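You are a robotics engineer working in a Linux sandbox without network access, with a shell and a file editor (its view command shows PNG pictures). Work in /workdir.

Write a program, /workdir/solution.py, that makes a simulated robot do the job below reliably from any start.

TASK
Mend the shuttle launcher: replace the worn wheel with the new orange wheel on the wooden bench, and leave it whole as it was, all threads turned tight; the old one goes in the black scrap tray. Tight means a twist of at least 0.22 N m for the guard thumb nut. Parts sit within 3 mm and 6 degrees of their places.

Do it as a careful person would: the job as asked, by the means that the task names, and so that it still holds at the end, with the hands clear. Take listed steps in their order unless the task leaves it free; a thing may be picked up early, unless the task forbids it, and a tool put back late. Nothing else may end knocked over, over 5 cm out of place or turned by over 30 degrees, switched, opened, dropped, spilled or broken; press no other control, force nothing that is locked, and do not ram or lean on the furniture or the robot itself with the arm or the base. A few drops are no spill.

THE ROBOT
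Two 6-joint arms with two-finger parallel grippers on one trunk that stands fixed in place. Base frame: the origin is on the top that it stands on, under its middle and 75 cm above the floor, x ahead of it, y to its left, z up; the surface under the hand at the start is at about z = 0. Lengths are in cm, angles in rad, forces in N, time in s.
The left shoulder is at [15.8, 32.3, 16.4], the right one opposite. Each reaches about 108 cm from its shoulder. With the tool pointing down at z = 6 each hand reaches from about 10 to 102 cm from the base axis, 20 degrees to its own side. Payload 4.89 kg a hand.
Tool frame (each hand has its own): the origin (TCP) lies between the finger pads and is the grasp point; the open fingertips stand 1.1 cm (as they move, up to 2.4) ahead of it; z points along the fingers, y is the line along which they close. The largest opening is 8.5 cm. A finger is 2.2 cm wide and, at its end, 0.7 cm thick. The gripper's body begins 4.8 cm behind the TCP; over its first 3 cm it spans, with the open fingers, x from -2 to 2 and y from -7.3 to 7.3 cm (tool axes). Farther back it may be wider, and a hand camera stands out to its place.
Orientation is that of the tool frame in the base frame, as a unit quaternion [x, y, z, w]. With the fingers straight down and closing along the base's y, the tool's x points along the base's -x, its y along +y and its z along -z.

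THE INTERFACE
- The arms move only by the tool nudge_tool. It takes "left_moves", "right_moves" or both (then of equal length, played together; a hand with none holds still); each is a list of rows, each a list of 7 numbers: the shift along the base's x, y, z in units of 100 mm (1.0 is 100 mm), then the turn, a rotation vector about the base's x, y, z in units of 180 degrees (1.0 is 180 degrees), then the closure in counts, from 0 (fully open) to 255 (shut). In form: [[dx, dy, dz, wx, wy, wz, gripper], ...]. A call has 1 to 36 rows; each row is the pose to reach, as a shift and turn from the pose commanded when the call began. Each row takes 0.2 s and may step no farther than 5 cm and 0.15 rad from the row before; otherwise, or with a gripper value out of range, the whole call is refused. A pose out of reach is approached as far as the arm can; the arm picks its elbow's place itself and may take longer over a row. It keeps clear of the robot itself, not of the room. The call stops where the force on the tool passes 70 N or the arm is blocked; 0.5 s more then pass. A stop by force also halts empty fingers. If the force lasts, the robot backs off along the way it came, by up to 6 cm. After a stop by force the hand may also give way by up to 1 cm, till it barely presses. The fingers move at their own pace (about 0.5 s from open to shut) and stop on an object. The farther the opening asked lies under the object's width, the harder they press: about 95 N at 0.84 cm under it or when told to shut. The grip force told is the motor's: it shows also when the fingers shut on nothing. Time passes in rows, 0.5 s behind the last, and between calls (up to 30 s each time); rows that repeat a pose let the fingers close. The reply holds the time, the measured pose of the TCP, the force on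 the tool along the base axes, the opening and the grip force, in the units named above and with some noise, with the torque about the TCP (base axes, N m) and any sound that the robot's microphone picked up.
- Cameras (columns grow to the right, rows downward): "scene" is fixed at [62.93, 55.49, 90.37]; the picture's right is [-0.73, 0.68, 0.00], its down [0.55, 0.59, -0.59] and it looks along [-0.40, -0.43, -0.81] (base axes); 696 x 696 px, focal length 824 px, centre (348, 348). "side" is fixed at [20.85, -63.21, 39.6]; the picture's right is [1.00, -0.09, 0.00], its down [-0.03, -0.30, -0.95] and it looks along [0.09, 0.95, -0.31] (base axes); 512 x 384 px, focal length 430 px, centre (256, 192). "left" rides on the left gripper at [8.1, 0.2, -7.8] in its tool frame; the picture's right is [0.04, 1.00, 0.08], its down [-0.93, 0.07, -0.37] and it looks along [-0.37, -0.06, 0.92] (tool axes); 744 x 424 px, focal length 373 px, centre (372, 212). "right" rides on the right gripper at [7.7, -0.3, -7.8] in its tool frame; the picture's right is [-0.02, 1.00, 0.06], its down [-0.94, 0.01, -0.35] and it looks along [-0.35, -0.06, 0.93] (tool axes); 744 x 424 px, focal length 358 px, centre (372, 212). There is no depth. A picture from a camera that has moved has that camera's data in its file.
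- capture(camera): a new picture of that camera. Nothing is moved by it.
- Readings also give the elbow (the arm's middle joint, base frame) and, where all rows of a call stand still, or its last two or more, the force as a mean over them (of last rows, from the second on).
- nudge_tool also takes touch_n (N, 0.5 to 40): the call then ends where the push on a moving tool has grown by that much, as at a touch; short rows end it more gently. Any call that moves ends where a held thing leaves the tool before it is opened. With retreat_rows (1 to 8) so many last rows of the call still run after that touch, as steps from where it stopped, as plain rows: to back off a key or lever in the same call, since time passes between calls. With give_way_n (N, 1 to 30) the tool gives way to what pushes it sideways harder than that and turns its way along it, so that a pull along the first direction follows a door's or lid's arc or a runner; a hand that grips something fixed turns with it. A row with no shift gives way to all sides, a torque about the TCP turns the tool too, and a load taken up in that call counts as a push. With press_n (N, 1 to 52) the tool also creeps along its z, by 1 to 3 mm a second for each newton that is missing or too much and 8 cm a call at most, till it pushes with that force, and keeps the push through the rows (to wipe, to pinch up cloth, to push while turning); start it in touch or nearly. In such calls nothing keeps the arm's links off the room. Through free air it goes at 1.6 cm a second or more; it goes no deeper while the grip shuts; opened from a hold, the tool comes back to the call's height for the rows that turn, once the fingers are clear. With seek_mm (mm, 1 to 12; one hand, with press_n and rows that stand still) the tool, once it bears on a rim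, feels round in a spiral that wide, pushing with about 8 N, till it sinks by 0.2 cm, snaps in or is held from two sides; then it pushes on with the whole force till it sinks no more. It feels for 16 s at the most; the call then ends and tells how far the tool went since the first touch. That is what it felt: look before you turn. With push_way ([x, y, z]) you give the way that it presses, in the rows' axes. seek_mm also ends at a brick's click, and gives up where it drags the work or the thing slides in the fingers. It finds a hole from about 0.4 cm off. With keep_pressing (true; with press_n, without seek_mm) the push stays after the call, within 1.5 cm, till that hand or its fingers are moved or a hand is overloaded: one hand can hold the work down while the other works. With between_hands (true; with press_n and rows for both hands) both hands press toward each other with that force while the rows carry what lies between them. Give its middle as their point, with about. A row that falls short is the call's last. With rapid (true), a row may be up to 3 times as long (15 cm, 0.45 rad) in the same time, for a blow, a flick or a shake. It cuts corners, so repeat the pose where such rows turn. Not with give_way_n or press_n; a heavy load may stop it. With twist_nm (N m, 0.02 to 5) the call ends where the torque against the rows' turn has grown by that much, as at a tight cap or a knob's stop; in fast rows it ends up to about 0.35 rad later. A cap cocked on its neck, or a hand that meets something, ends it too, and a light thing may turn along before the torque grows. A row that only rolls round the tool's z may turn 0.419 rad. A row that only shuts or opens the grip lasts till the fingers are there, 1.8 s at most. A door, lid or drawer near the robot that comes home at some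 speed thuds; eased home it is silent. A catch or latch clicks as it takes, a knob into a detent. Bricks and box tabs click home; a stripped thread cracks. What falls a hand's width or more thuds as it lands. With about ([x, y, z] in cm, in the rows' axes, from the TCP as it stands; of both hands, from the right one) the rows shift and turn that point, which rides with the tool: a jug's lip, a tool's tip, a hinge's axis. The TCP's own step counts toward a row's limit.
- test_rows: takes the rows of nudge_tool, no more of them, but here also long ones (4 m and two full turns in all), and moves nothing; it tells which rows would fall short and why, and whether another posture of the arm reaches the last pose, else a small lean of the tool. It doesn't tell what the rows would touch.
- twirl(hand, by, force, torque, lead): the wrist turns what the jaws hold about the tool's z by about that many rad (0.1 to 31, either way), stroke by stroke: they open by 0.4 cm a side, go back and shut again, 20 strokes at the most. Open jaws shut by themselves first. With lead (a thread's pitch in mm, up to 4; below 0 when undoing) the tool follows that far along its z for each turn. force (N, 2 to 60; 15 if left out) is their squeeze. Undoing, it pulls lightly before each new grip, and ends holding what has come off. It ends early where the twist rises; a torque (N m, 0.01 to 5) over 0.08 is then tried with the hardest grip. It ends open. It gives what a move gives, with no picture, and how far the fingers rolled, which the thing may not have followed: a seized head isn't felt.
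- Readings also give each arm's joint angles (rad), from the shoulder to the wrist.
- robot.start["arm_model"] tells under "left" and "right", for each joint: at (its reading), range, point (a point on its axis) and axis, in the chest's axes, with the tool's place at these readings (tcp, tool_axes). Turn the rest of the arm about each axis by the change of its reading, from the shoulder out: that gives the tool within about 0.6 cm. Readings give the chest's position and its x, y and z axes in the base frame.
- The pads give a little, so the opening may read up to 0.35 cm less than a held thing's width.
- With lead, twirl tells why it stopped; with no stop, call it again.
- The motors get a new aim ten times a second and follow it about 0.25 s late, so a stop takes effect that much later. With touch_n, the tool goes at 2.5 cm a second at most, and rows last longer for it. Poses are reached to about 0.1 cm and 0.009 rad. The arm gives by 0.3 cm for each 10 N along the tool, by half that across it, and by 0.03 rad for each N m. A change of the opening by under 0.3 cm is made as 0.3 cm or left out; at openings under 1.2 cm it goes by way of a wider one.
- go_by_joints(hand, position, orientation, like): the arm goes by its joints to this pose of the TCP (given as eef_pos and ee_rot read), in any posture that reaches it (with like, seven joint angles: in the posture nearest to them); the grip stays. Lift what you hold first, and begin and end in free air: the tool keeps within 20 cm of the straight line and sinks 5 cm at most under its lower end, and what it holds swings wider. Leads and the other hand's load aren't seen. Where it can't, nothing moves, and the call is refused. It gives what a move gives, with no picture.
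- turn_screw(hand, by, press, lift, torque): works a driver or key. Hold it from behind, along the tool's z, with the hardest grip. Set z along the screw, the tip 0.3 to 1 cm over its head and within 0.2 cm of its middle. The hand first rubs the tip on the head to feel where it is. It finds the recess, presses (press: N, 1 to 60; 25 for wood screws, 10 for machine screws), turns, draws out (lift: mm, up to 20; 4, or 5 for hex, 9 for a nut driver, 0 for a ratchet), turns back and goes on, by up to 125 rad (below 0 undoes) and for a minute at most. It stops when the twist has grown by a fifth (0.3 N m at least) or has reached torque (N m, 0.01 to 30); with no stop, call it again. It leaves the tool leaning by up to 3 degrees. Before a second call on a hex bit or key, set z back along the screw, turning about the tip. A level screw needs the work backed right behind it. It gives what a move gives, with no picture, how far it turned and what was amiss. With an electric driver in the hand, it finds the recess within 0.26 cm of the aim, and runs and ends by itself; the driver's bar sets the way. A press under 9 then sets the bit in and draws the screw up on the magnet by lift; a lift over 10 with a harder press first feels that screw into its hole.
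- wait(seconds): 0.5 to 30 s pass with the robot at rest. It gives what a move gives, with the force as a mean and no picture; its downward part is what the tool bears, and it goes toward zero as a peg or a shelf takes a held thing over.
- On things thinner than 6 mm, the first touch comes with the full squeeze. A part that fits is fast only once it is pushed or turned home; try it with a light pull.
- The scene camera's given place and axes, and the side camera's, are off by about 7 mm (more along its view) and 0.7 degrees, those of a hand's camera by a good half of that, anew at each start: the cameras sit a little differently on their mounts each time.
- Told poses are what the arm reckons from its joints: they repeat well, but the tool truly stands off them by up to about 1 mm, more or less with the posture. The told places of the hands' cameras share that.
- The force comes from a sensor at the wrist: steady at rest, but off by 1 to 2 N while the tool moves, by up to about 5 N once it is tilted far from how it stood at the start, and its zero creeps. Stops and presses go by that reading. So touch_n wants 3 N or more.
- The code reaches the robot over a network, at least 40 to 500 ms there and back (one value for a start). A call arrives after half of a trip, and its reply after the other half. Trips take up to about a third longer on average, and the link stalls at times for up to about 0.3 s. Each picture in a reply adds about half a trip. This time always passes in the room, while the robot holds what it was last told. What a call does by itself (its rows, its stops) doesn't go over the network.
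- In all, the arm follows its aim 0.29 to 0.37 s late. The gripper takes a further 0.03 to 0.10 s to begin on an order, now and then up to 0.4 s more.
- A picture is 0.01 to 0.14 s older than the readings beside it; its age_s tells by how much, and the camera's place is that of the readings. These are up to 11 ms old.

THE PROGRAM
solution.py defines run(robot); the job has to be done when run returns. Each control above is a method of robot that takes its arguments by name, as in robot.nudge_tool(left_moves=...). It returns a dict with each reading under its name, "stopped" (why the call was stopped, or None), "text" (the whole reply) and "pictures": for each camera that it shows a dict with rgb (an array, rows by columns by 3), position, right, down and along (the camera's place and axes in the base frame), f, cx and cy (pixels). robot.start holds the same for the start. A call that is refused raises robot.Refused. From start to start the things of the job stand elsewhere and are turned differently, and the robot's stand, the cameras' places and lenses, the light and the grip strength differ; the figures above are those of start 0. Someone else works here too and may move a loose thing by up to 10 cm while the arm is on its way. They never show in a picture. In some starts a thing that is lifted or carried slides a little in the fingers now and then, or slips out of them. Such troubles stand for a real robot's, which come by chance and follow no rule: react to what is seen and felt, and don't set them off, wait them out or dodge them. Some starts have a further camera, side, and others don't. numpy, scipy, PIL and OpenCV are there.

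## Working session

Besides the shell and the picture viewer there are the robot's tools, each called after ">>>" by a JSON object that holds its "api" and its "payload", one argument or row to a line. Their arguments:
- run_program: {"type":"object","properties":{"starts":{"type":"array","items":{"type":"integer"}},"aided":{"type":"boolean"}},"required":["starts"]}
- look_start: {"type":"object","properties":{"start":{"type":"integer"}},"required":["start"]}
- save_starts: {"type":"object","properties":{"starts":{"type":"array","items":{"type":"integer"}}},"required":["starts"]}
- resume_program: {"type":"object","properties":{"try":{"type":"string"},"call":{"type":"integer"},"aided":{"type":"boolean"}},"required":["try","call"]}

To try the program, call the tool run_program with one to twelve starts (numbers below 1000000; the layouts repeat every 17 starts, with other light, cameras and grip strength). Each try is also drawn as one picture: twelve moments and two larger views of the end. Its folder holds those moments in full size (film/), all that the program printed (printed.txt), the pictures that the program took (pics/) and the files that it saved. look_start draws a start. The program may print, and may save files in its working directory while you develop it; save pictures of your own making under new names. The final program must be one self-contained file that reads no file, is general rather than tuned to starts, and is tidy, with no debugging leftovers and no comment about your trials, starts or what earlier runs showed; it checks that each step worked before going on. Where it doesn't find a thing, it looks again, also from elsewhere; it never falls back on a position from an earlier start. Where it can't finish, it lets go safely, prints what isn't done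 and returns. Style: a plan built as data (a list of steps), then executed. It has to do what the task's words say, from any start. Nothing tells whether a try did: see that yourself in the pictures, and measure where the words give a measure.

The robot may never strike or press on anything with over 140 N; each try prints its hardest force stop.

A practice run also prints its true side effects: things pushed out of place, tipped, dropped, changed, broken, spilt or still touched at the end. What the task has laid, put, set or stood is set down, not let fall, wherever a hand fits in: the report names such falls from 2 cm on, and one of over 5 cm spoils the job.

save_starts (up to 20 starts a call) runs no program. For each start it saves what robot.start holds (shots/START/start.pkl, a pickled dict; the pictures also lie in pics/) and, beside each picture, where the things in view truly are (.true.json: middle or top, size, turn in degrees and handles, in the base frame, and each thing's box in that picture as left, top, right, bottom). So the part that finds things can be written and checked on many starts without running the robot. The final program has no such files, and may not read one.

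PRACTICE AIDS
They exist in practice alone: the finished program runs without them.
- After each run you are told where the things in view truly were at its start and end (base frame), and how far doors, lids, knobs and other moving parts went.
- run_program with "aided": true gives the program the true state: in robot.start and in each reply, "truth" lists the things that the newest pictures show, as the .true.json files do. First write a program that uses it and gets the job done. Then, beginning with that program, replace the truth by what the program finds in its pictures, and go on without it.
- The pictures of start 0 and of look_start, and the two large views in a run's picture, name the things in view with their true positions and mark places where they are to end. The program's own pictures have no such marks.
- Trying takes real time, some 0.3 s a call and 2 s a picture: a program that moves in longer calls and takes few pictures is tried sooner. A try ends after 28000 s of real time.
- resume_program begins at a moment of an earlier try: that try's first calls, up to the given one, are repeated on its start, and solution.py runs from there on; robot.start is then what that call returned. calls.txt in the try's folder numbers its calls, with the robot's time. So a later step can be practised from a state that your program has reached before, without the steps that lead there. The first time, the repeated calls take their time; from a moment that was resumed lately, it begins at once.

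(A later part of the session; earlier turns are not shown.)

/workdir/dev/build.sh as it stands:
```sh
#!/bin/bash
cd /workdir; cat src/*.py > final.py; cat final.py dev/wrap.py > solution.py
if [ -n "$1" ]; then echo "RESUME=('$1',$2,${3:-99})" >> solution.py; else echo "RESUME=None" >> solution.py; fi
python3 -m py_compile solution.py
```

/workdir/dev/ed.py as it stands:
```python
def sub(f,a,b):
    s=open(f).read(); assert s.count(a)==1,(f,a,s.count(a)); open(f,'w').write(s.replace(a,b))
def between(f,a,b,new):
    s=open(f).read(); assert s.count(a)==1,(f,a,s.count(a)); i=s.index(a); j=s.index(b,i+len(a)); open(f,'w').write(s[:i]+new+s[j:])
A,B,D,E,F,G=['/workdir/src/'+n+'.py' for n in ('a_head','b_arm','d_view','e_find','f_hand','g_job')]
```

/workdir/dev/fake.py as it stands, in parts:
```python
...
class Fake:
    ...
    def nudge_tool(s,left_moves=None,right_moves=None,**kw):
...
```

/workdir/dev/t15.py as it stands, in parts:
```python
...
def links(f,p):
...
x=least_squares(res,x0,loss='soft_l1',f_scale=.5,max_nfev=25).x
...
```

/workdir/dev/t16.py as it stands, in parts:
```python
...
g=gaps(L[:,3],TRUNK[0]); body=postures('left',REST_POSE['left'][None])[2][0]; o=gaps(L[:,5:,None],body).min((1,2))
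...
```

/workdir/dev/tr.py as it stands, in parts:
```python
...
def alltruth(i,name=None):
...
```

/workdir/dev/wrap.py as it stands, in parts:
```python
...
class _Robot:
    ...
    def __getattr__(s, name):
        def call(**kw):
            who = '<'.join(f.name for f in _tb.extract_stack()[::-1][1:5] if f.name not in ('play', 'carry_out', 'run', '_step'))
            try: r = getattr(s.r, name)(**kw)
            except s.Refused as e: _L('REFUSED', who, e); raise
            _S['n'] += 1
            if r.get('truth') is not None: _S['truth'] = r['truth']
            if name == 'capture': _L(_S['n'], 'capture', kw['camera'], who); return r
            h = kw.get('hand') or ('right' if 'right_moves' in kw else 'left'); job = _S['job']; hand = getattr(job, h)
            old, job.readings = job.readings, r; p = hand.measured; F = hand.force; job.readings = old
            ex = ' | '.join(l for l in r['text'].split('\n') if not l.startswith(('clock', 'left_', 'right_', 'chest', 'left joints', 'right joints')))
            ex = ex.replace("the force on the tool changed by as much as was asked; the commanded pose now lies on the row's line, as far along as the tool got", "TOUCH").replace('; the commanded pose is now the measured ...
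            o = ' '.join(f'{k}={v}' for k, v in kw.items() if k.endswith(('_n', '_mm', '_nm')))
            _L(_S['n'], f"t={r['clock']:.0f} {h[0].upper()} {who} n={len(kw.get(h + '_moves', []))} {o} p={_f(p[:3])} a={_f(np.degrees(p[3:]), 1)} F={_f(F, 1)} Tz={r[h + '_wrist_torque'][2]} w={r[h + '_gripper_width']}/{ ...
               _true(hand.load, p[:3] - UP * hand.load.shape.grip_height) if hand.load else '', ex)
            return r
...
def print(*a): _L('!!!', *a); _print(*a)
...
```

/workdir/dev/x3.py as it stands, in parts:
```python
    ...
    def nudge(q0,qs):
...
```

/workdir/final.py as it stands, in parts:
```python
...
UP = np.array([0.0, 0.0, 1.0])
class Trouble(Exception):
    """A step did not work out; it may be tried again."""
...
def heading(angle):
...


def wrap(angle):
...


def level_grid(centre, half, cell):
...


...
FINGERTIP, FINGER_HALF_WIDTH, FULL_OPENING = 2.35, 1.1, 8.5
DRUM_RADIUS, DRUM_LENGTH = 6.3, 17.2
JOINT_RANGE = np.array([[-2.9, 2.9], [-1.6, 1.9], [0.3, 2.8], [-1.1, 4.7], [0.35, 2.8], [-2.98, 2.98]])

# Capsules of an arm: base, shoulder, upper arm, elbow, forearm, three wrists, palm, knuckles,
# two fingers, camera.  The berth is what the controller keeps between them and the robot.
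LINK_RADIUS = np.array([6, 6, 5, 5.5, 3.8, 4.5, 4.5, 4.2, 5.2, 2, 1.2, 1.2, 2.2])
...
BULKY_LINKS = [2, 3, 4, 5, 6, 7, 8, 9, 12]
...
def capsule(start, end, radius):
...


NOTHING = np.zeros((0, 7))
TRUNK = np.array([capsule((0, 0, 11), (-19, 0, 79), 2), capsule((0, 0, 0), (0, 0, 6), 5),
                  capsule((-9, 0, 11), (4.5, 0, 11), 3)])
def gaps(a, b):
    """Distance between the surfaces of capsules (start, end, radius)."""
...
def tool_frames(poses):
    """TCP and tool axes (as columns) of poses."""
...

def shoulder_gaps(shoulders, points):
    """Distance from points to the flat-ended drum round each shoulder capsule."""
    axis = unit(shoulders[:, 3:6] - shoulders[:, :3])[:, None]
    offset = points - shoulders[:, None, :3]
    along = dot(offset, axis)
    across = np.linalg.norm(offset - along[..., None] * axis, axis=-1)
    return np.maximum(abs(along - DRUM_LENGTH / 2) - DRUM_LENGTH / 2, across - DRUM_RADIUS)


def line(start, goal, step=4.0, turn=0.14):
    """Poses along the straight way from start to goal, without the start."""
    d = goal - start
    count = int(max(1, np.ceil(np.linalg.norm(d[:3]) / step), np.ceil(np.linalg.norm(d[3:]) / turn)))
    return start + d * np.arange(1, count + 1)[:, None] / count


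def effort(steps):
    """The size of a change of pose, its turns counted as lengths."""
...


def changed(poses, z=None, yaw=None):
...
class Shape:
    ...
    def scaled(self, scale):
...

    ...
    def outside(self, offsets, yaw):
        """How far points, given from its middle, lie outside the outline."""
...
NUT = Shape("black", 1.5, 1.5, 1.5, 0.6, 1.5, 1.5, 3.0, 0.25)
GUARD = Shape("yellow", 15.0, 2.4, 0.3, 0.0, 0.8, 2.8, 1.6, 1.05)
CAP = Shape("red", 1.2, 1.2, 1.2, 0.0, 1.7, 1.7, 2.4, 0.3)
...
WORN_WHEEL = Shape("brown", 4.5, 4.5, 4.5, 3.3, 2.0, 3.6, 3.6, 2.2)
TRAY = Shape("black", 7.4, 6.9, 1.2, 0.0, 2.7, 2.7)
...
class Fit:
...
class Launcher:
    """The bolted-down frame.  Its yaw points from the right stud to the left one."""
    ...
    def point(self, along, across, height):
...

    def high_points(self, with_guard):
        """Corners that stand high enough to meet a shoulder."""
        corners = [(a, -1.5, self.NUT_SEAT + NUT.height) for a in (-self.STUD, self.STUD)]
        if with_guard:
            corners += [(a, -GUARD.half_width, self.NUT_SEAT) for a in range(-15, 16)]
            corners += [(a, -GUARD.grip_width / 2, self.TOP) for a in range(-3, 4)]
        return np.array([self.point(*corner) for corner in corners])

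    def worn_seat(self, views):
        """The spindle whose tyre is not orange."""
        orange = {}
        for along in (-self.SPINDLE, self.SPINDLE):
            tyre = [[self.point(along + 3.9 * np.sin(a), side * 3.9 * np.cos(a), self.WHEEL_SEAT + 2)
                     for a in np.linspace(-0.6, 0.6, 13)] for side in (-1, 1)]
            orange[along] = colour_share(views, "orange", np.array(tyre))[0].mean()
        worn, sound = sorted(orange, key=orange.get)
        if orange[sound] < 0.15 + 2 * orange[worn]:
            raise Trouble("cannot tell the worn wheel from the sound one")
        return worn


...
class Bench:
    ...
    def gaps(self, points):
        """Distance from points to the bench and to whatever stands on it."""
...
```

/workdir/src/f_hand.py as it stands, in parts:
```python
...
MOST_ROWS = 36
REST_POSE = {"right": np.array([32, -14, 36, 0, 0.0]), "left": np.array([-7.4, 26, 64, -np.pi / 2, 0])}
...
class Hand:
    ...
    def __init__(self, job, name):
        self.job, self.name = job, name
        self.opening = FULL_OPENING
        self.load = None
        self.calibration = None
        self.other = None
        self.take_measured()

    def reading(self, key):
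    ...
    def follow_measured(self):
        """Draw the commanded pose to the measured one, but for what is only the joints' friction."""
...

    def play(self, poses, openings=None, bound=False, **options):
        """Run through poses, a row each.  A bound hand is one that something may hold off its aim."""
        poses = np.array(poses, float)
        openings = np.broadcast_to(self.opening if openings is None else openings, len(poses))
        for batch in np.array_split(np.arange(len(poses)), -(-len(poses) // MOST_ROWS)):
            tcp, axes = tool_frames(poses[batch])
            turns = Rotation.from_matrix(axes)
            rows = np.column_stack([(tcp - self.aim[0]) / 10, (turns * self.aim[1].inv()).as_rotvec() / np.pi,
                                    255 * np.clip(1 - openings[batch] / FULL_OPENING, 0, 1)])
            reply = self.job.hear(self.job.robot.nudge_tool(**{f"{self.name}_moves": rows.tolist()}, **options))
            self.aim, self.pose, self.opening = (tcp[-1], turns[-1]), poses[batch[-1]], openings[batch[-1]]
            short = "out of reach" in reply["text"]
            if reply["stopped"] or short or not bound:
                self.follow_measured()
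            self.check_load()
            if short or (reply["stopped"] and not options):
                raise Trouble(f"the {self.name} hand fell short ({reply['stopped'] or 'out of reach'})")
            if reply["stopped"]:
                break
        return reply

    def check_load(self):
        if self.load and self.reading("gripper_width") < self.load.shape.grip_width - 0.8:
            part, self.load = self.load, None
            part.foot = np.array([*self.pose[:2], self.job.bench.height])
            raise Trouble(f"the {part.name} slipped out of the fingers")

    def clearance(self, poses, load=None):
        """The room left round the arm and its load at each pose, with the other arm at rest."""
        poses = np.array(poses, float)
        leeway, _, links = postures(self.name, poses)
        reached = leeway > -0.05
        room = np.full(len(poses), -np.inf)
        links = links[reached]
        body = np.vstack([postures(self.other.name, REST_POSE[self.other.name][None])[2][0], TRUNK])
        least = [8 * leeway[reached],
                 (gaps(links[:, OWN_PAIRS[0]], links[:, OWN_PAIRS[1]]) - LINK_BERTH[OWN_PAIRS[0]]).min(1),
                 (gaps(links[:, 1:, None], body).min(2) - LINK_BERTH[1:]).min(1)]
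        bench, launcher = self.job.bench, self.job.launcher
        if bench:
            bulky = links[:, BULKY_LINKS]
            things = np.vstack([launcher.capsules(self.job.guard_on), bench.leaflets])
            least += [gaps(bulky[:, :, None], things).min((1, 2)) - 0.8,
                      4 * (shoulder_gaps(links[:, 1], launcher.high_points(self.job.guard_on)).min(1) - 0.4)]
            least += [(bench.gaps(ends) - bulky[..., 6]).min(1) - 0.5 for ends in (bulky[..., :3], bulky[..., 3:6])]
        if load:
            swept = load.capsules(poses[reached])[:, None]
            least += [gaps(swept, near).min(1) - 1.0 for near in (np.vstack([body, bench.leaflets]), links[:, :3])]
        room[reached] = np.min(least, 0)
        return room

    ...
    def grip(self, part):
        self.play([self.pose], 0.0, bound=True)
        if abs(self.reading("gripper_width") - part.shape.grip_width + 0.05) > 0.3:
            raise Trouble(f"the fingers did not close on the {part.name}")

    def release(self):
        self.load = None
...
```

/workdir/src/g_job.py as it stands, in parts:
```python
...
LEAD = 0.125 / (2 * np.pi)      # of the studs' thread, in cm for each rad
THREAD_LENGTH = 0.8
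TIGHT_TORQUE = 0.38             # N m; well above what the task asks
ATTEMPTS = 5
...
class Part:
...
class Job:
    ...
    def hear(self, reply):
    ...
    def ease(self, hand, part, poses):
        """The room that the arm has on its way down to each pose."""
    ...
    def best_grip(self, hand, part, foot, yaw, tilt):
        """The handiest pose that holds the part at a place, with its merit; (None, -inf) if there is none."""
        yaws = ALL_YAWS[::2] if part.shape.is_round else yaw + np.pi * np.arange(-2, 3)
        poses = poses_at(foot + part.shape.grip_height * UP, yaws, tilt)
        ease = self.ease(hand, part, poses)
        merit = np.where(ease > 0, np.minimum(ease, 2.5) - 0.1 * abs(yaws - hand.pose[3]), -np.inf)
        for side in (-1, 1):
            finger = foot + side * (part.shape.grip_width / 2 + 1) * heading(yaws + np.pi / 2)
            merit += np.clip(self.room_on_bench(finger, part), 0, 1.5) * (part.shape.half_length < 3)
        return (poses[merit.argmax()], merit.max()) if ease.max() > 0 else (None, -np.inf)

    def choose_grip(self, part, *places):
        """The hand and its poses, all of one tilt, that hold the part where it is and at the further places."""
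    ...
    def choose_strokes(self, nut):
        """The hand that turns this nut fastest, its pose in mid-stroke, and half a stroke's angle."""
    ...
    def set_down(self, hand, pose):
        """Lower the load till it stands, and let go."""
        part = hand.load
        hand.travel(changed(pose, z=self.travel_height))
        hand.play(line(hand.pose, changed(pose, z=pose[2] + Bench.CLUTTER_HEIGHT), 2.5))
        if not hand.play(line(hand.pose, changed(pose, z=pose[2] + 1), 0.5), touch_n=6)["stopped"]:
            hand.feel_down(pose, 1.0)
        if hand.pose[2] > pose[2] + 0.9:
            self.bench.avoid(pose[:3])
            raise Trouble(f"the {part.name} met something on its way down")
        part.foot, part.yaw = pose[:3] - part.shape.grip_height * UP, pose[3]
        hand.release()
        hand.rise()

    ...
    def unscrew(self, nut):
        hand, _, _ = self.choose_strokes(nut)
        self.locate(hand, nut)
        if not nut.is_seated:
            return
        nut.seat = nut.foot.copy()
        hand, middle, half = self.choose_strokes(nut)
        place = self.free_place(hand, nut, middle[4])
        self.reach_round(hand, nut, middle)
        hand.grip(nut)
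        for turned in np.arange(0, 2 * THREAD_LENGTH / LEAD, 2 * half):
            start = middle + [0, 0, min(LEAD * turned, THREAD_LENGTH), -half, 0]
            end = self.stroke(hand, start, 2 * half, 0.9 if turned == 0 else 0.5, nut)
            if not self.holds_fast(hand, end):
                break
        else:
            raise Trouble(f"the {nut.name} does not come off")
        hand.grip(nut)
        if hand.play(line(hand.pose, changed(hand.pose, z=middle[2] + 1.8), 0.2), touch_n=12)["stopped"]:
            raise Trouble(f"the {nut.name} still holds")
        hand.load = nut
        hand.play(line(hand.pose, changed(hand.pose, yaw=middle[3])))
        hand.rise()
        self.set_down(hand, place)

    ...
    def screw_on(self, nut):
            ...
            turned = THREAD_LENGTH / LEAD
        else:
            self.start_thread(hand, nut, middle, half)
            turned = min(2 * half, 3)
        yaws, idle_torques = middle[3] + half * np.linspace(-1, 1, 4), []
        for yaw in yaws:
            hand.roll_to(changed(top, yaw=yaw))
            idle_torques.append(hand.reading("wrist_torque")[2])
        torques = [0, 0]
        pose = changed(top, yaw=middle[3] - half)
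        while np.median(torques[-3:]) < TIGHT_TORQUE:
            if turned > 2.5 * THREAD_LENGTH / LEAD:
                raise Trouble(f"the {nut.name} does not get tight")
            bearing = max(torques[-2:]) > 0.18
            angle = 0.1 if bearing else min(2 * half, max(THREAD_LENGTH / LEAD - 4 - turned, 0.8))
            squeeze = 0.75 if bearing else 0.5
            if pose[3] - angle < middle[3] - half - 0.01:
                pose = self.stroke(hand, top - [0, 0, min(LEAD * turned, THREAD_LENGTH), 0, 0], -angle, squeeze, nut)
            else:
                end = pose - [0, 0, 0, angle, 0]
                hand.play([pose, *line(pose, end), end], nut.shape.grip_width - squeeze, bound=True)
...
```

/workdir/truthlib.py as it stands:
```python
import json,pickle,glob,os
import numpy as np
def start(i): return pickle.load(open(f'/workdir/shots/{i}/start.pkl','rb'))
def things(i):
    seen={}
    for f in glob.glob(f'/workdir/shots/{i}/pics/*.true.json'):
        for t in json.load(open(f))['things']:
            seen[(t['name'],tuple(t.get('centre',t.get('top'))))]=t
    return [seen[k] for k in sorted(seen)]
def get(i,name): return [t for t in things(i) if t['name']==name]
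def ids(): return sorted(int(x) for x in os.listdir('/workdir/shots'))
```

View /workdir/v/a.jpg

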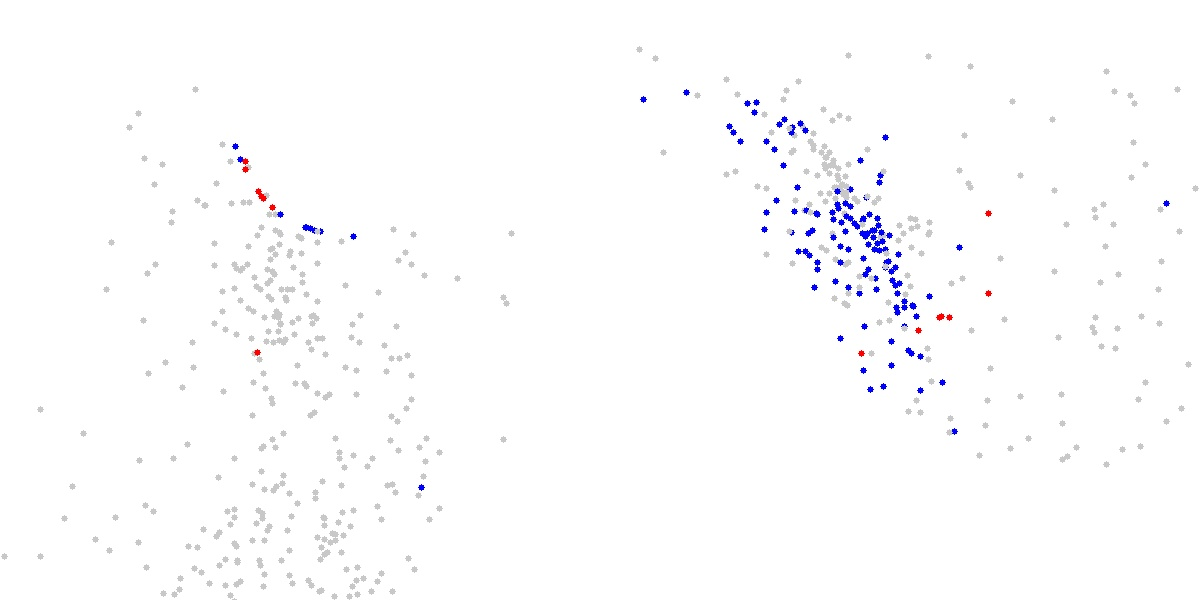

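```bash
cd /workdir && cat >> dev/t16.py <<'E'
sel=(B>0)&(j[:,1]>.89)&(j[:,0]>1.2)&((o>3.5)|(B==3)); print(sel.sum())
for k,n in((2,'upper'),(3,'elbow')):
  for t in range(3): print(n,t,gaps(L[sel,k],TRUNK[t]))
r=least_squares(lambda x:np.r_[gaps(L[sel,2],capsule(x[:3],x[:3],x[3]))-2.5,.02*(x-[-5,0,25,5])],[-5,0,25,5]); print(r.x,r.fun,np.sort(gaps(L[B==0,2],capsule(r.x[:3],r.x[:3],r.x[3]))-2.5)[:6])
print(np.sort(g[B==0])[:10], np.degrees(j[(B>0)&(o>3.5)&~sel,:2]))
E
python3 dev/t16.py
```

```text
16
upper 0 [3.6  4.27 4.4  4.87 4.15 4.73 4.27 4.31 4.36 4.77 4.82 4.87 4.68 4.89 4.89 4.94]
upper 1 [22.95 21.97 21.9  16.99 22.28 20.82 22.14 21.99 21.85 16.08 20.36 17.69 17.15 19.2  19.7  19.54]
upper 2 [20.79 19.92 19.85 14.53 20.21 18.75 20.09 19.94 19.8  13.5  18.27 15.32 14.72 17.   17.55 17.37]
elbow 0 [1.45 2.47 2.64 4.18 2.26 3.25 2.43 2.51 2.6  4.28 3.43 4.   3.9  3.72 3.64 3.72]
elbow 1 [26.69 25.82 25.78 19.68 26.15 24.53 26.03 25.86 25.71 18.54 23.97 20.55 19.84 22.49 23.13 22.93]
elbow 2 [23.72 22.89 22.84 16.26 23.22 21.52 23.1  22.93 22.77 15.02 20.92 17.22 16.47 19.32 20.02 19.8 ]
[ -9.18 -11.95  26.78   3.29] [-0.16  0.02  0.07  0.03  0.02  0.04  0.06  0.04  0.04  0.13  0.01 -0.06 -0.13 -0.07 -0.03 -0.01 -0.08 -0.24  0.04 -0.03] [-0.89 -0.62 -0.25 -0.16 -0.14  0.07]
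[0.22 0.38 1.47 1.58 2.05 2.2  2.37 2.44 2.84 3.18] [[85.11 16.04]]
```

```bash
cd /workdir && python3 - <<'P'
import sys; sys.path.insert(0,'dev')
from ed import *
sub(B,"DRUM_RADIUS, DRUM_LENGTH = 6.3, 17.2\n","")
between(B,"# two fingers, camera.","BULKY_LINKS",'''# two fingers, camera.  Each keeps one berth from the robot itself and another from the room.
LINK_RADIUS = np.array([6, 6, 5, 5.5, 3.8, 4.5, 4.5, 4.2, 5.2, 2, 1.2, 1.2, 2.2])
LINK_BERTH = np.array([0, 0, 5.05, 2.5, 3.0, 3.2, 3.2, 2.4, 3.5, 3.0, 2.8, 2.8, 2.6])
ROOM_BERTH = np.array([0, 0, 3.6, 3.5, 3.0, 2.0, 2.0, 1.5, 0.8, 0.8, 0, 0, 0.8])
UPPER_LINK = 2
''')
between(B,"def shoulder_gaps(","def line(","")
between(F,"            least += [gaps(bulky[:, :, None]","            least += [(bench.gaps",'''            corners = launcher.high_corners(self.job.guard_on)
            least += [(gaps(bulky[:, :, None], things).min(2) - ROOM_BERTH[BULKY_LINKS]).min(1),
                      2 * (gaps(links[:, UPPER_LINK, None], corners).min(1) - ROOM_BERTH[UPPER_LINK])]
''')
between(E,"    def high_points(","    def worn_seat",'''    def high_corners(self, with_guard):
        """Small balls round the corners that stand high enough to meet a shoulder."""
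        radius, height = (NUT.half_width, self.NUT_SEAT + NUT.height + 0.3) if with_guard else (0.4, self.STUD_TOP)
        corners = [(stud + radius * np.sin(a), -radius * np.cos(a), height)
                   for stud in (-self.STUD, self.STUD) for a in (-1, -0.5, 0, 0.5, 1)]
        if with_guard:
            corners += [(a, -GUARD.half_width, self.NUT_SEAT) for a in range(-15, 16, 2)]
            corners += [(a, -GUARD.grip_width / 2, self.TOP) for a in (-3, -1, 1, 3)]
        return np.array([capsule(point, point, 0.35) for point in itertools.starmap(self.point, corners)])

''')
sub(F,"        self.other = None\n","        self.other = None\n        self.barred = []        # poses at which the arm fell short\n")
sub(F,"        bench, launcher = self.job.bench, self.job.launcher\n","        least += [effort((poses[reached] - pose) * [1, 1, 0.3, 1, 1]) - 1.5 for pose in self.barred]\n        bench, launcher = self.job.bench, self.job.launcher\n")
P
cat > dev/t17.py <<'E'
exec(open('/workdir/dev/vl.py').read())
import truthlib as T, tr
def tjob(i):
    class R: start=T.start(0); Refused=KeyError
    job=Job(R()); job.left.pose,job.right.pose=REST_POSE['left'],REST_POSE['right']
    g=tr.alltruth(i,'wheel guard')[0]; s=g['size'][0]/30; fr=Launcher(Fit(g['c']-1.42*s*UP,np.radians(g['yaw']+180),s,1,0))
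    b=object.__new__(Bench); b.height=fr.foot[2]; b.grid=level_grid(np.array([25.,20,b.height]),65,.5); b.room=np.full(b.grid.shape[:2],50.); L=[NOTHING]
    for t in tr.alltruth(i,'leaflet'):
        w,d,h=t['size']; a=heading(np.radians(t['yaw'])); n=heading(np.radians(t['yaw']+90))
        for f in np.linspace(-.5,.5,8): c=t['c']+f*(n*d+UP*h); L.append(capsule(c-a*w/2,c+a*w/2,1))
    b.leaflets=np.vstack(L); job.launcher,job.bench,job.travel_height=fr,b,fr.point(0,0,fr.TOP+4)[2]
    for name,sh,al,h in (('right nut',NUT,-13.5,10.65),('left nut',NUT,13.5,10.65),('guard',GUARD,0,9.85),('cap',CAP,5.65,7.6),('worn wheel',WORN_WHEEL,5.65,3.2),('w2',WORN_WHEEL,-5.65,3.2)):
        job.parts[name]=Part(name,sh.scaled(s),fr.point(al,0,h),fr.yaw,fr.point(al,0,h))
    t=tr.alltruth(i,'black scrap tray'); job.parts['tray']=Part('tray',TRAY,t[0]['c']-.3*UP if t else fr.point(26.5,0,0),0.)
    b.room=np.maximum(TRAY.outside(b.grid-job.parts['tray'].foot,0.),0)
    return job
if __name__=='__main__':
  for i in range(17):
    job=tjob(i); o=[]
    for hs in ([job.right],[job.left]):
        job.hands=hs
        try: h,m,half=job.choose_strokes(job.parts['left nut']); o.append(f'{h.name[0]} tilt {np.degrees(m[4]):.0f} yaw {np.degrees(m[3]):.0f} range {np.degrees(2*half):.0f}')
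        except Trouble: o.append('-')
    job.hands=job.right,job.left; job.parts['guard'].foot=np.array([0,-60,0.])
    for w in ('worn wheel','w2'):
        try: h,a,b=job.choose_grip(job.parts[w],(job.parts['tray'].foot+.4*UP,0.)); o.append(f'{h.name[0]} {np.degrees([a[4],a[3],b[3]]).round()} {[job.ease(h,job.parts[w],p[None])[0].round(1).item() for p in (a,b)]}')
        except Trouble: o.append('-')
    print(i,' | '.join(o))
E
python3 dev/t17.py
```

```text
0 r tilt 0 yaw 62 range 335 | l tilt 0 yaw -8 range 335 | r [  0. -40.  30.] [1.7, 2.8] | r [  0. -40.  30.] [1.7, 2.8]
1 r tilt 45 yaw -75 range 40 | l tilt 30 yaw -28 range 105 | l [ 30. -10. 130.] [2.2, 2.0] | l [ 30.  20. 130.] [2.2, 2.0]
2 r tilt -30 yaw 100 range 100 | l tilt 30 yaw -23 range 125 | l [ 30. -10.  10.] [2.4, 2.5] | l [30. 20. 10.] [2.4, 2.5]
3 r tilt -35 yaw 98 range 65 | l tilt 0 yaw 62 range 335 | l [ 30. -30. -10.] [2.3, 2.6] | l [ 20.  20. -10.] [2.1, 2.4]
4 - | l tilt 0 yaw 62 range 335 | l [ 10. -30. -80.] [1.7, 2.5] | l [ 10.  20. -80.] [1.7, 2.5]
5 r tilt -35 yaw 102 range 75 | l tilt 40 yaw -38 range 85 | l [ 40. -20. -40.] [2.4, 1.4] | l [ 40.  10. -40.] [2.4, 1.4]
6 r tilt 0 yaw 62 range 335 | l tilt 0 yaw -15 range 340 | r [  0. -40.  10.] [1.6, 3.3] | r [  0. -40.  10.] [1.6, 3.3]
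7 r tilt -35 yaw 90 range 60 | l tilt 0 yaw 58 range 335 | l [ 20. -20. -10.] [2.1, 2.7] | l [ 20.  20. -10.] [2.1, 2.7]
8 r tilt -10 yaw 85 range 140 | l tilt 15 yaw -28 range 165 | l [ 30. -50.   0.] [2.1, 2.6] | l [30. 10.  0.] [2.1, 2.6]
9 r tilt -35 yaw 107 range 55 | l tilt 45 yaw -35 range 70 | l [ 40. -20. -40.] [2.3, 1.2] | l [ 40.  10. -40.] [2.3, 1.2]
10 r tilt -10 yaw 92 range 145 | l tilt 20 yaw -20 range 190 | r [ 40. -10. -80.] [2.4, 0.1] | r [ 40.  10. -80.] [2.4, 0.1]
11 r tilt -35 yaw 103 range 65 | l tilt 45 yaw -40 range 70 | l [ 40. -30. -40.] [2.2, 1.1] | l [ 40.  10. -40.] [2.2, 1.1]
12 r tilt 0 yaw 65 range 340 | l tilt 0 yaw -8 range 335 | r [ 10. -20. -50.] [1.8, 2.8] | r [ 10.  30. -50.] [1.8, 2.8]
13 r tilt -20 yaw 102 range 105 | l tilt 20 yaw -35 range 110 | l [ 30. -10.   0.] [2.2, 2.6] | l [30. 20.  0.] [2.4, 2.6]
14 r tilt 40 yaw -68 range 55 | l tilt 45 yaw -32 range 65 | l [40.  0. 70.] [2.3, 1.0] | l [40. 10. 70.] [2.1, 1.0]
15 r tilt -20 yaw 82 range 125 | l tilt 0 yaw 42 range 335 | l [ 20. -50.   0.] [2.0, 2.6] | l [20. 20.  0.] [2.0, 2.6]
16 r tilt 0 yaw 62 range 335 | l tilt 0 yaw 3 range 335 | r [ 10. -30. -70.] [1.9, 2.5] | r [ 10.  30. -70.] [1.9, 2.5]
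```

```bash
cd /workdir && cat > dev/tq.py <<'E'
import sys,glob,re
for d in sorted(glob.glob(f'/workdir/runs/{sys.argv[1]}*'),key=lambda d:int(d.split('start')[1])):
    s=open(d+'/log.txt').read(); o=[]
    for sec in s.split('=== '):
        L=sec.split('\n')
        if sec.startswith('unscrew'): o.append('un%d'%sum('holds_fast' in l and 'n=3' in l for l in L))
        if sec.startswith('press'): o.append('snap'+str([re.search(r'F=\S+,(\S+)',l)[1] for l in L if 'snap' in l and 'F=' in l]))
        if sec.startswith('screw on'):
            c=[l for l in L if 'Tz=' in l]; r=[k for k,l in enumerate(c) if 'release' in l]
            if r: o.append(c[-1].split()[2]+re.search(r'a=\S+,(\S+)',c[-1])[1]+' '+' '.join(re.search(r'Tz=(\S+)',l)[1]+'/'+re.search(r'w=\S+/(\d+)',l)[1] for l in c[r[-1]-4:r[-1]+1]))
    print(d.split('start')[1],' | '.join(o))
E
python3 dev/tq.py 019; python3 dev/sum.py 019 | grep '^#'; sed -n '/=== screw on left/,$p' runs/019_start4/log.txt | sed 's/ \[.*\]//' | cut -c1-150 | sed -n '12,22p'
```

```text
1 un7 | un23
3 un6 | un15 | snap['22.6'] | R0.1 0.02/38 0.0/0 0.53/37 0.71/62 0.01/0 | L15.0 -0.05/0 0.56/43 -0.02/0 0.69/63 -0.03/0
4 un8 | un17 | snap['21.5'] | R0.0 0.2/19 0.0/0 0.37/20 0.37/21 -0.01/0 | L14.9 0.04/18 0.32/17 0.44/24 0.39/26 -0.03/0
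5 un7 | un0
7 un7 | un7 | snap['22.8'] | R-0.3 0.25/23 0.5/23 0.28/24 0.45/25 0.03/0 | L-0.1 0.16/22 0.23/20 0.48/25 0.45/27 0.01/0
8 un6 | un0
9 un6 | un0
11 un8 | un0
12 un6 | un6 | snap['23.2'] | R0.0 0.02/44 0.0/0 0.85/40 0.77/74 0.01/0 | R0.2 0.03/45 0.0/0 0.49/40 0.99/72 0.02/0
13 un8 | un24
14 un7 | un0
15 un8 | un8 | snap['23.2'] | R0.2 0.29/24 0.19/23 0.47/22 0.4/24 0.01/0 | L-0.3 0.23/25 0.17/22 0.41/23 0.47/22 0.0/0
# 019_start1 layout 1 === end real 702 cpu 23 seeks 1 notseen 1
# 019_start3 layout 3 === end real 886 cpu 23 seeks 3 notseen 1
# 019_start4 layout 4 === end real 1190 cpu 21 seeks 0 notseen 0
# 019_start5 layout 5 === end real 223 cpu 13 seeks 0 notseen 0
# 019_start7 layout 7 === end real 739 cpu 22 seeks 1 notseen 0
# 019_start8 layout 8 === end real 177 cpu 10 seeks 0 notseen 0
# 019_start9 layout 9 === end real 223 cpu 13 seeks 0 notseen 0
# 019_start11 layout 11 === end real 217 cpu 12 seeks 0 notseen 0
# 019_start12 layout 12 === end real 679 cpu 18 seeks 0 notseen 0
# 019_start13 layout 13 === end real 552 cpu 15 seeks 0 notseen 0
# 019_start14 layout 14 === end real 172 cpu 10 seeks 0 notseen 0
# 019_start15 layout 15 === end real 798 cpu 21 seeks 0 notseen 0
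422 t=1040 L travel<start_thread<screw_on n=7  p=30.32,60.45,17.61 a=-27.4,15.4 F=0.3,1.2,0.2 Tz=0.06 w=3.16/31 
423 t=1042 L go_straight<start_thread<screw_on n=3  p=30.34,60.44,13.81 a=-27.5,14.9 F=0.2,0.9,1.2 Tz=0.05 w=3.16/31 
424 t=1045 L go_straight<start_thread<screw_on n=11  p=30.33,60.44,13.40 a=49.8,15.1 F=-0.5,0.1,0.3 Tz=0.02 w=3.16/31 
425 t=1047 L feel_down<start_thread<screw_on n=8 touch_n=4 p=30.31,60.46,12.66 a=49.8,15.1 F=-0.9,1.1,1.6 Tz=0.08 w=3.12/31 stopped in row 6: TOUCH
426 t=1052 L start_thread<screw_on n=20 press_n=5.3 p=30.32,60.42,12.62 a=-105.2,15.5 F=0.8,-0.1,6.3 Tz=0.04 w=3.12/31 
427 t=1053 L holds_fast<start_thread<screw_on n=3  p=30.32,60.43,12.62 a=-105.1,15.5 F=2.6,1.6,-6.5 Tz=0.01 w=3.12/31 
428 t=1054 L holds_fast<start_thread<screw_on n=1  p=30.32,60.42,12.62 a=-105.1,15.4 F=-0.1,-2.9,3.8 Tz=0.05 w=3.12/31 
429 t=1056 L release<start_thread<screw_on n=1  p=30.32,60.42,12.62 a=-105.1,15.5 F=1.2,0.8,0.8 Tz=0.02 w=4.52/0  
430 t=1058 L roll_to<screw_on n=3  p=30.29,60.44,12.20 a=-105.0,14.7 F=0.1,0.0,0.6 Tz=-0.01 w=4.52/0  
431 t=1060 L roll_to<screw_on n=9  p=30.26,60.44,12.34 a=-53.5,15.1 F=-0.2,0.5,0.5 Tz=0.01 w=4.52/0  
432 t=1063 L roll_to<screw_on n=9  p=30.30,60.49,12.37 a=-1.5,14.9 F=0.0,0.7,-0.6 Tz=0.04 w=4.52/0  
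```

```bash
cd /workdir && python3 - <<'P'
import sys; sys.path.insert(0,'dev')
from ed import *
sub(G,"np.minimum(ease, 2.5) - 0.1 *","np.interp(ease, [0, 1, 2.5], [-8, 1, 2.5]) - 0.1 *")
sub(G,"0.9 if turned == 0 else 0.5","1.5 if turned < 2 else 0.8")
between(G,"        torques = [0, 0]\n","            if pose[3] - angle",'''        torques, nips = [0, 0], 0
        pose = changed(top, yaw=middle[3] - half)
        while np.median(torques[-3:]) < np.interp(nips, [7, 14], TIGHT_TORQUES):
            if turned > 2.5 * THREAD_LENGTH / LEAD or nips > 40:
                raise Trouble(f"the {nut.name} does not get tight")
            bearing = max(torques[-2:]) > 0.15
            nips = (nips + 1) * bearing
            angle = 0.1 if bearing else min(2 * half, max(THREAD_LENGTH / LEAD - 4 - turned, 0.8))
            squeeze = min(0.25 + 12 / hand.strength + 0.35 * (nips // 2), 1.7)
''')
sub(G,"TIGHT_TORQUE = 0.38             # N m; well above what the task asks","TIGHT_TORQUES = 0.38, 0.27      # N m: the aim, and the least that will do if the pads slip")
sub(F,"        self.load = None\n        self.cal","        self.load = None\n        self.strength = None    # of the full grip\n        self.cal")
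sub(F,'''close on the {part.name}")
''','''close on the {part.name}")
        self.strength = self.reading("finger_force")
''')
between(F,"    def play(self","    def check_load",'''    def nudge(self, poses, **options):
        tcp, axes = tool_frames(poses)
        turns = Rotation.from_matrix(axes)
        rows = np.column_stack([(tcp - self.aim[0]) / 10, (turns * self.aim[1].inv()).as_rotvec() / np.pi,
                                np.full(len(tcp), 255 * np.clip(1 - self.opening / FULL_OPENING, 0, 1))])
        reply = self.job.hear(self.job.robot.nudge_tool(**{f"{self.name}_moves": rows.tolist()}, **options))
        self.aim, self.pose = (tcp[-1], turns[-1]), poses[-1]
        return reply

    def play(self, poses, opening=None, bound=False, **options):
        """Run through poses, a row each.  Tells whether the hand was stopped by a touch.

        A bound hand is one that something may hold off its aim.
        """
        self.opening = self.opening if opening is None else opening
        for batch in np.array_split(np.array(poses, float), -(-len(poses) // MOST_ROWS)):
            way = np.vstack([self.pose, batch])
            reply = self.nudge(batch, **options)
            short = "out of reach" in reply["text"] or (reply["stopped"] and not options)
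            if reply["stopped"] or short or not bound:
                self.follow_measured()
            self.check_load()
            if short:
                self.back_off(way)
                raise Trouble(f"the {self.name} hand fell short ({reply['stopped'] or 'out of reach'})")
            if reply["stopped"]:
                return True
        return False

    def back_off(self, way):
        """Go back a little along the way, and keep clear of this pose from now on."""
        self.barred.append(self.pose)
        reached = effort(way - self.pose).argmin()
        self.nudge(line(self.pose, way[max(reached - 2, 0)]))
        self.follow_measured()

''')
s=open(G).read().replace(')["stopped"]:',"):"); open(G,'w').write(s)
sub('dev/wrap.py',"[1:5] if f.name not in ('play',","[1:6] if f.name not in ('play', 'nudge', '_cp2',")
P
grep -n '"stopped"' src/g_job.py; dev/build.sh
```

```text
199:        if self.readings["stopped"]:
```

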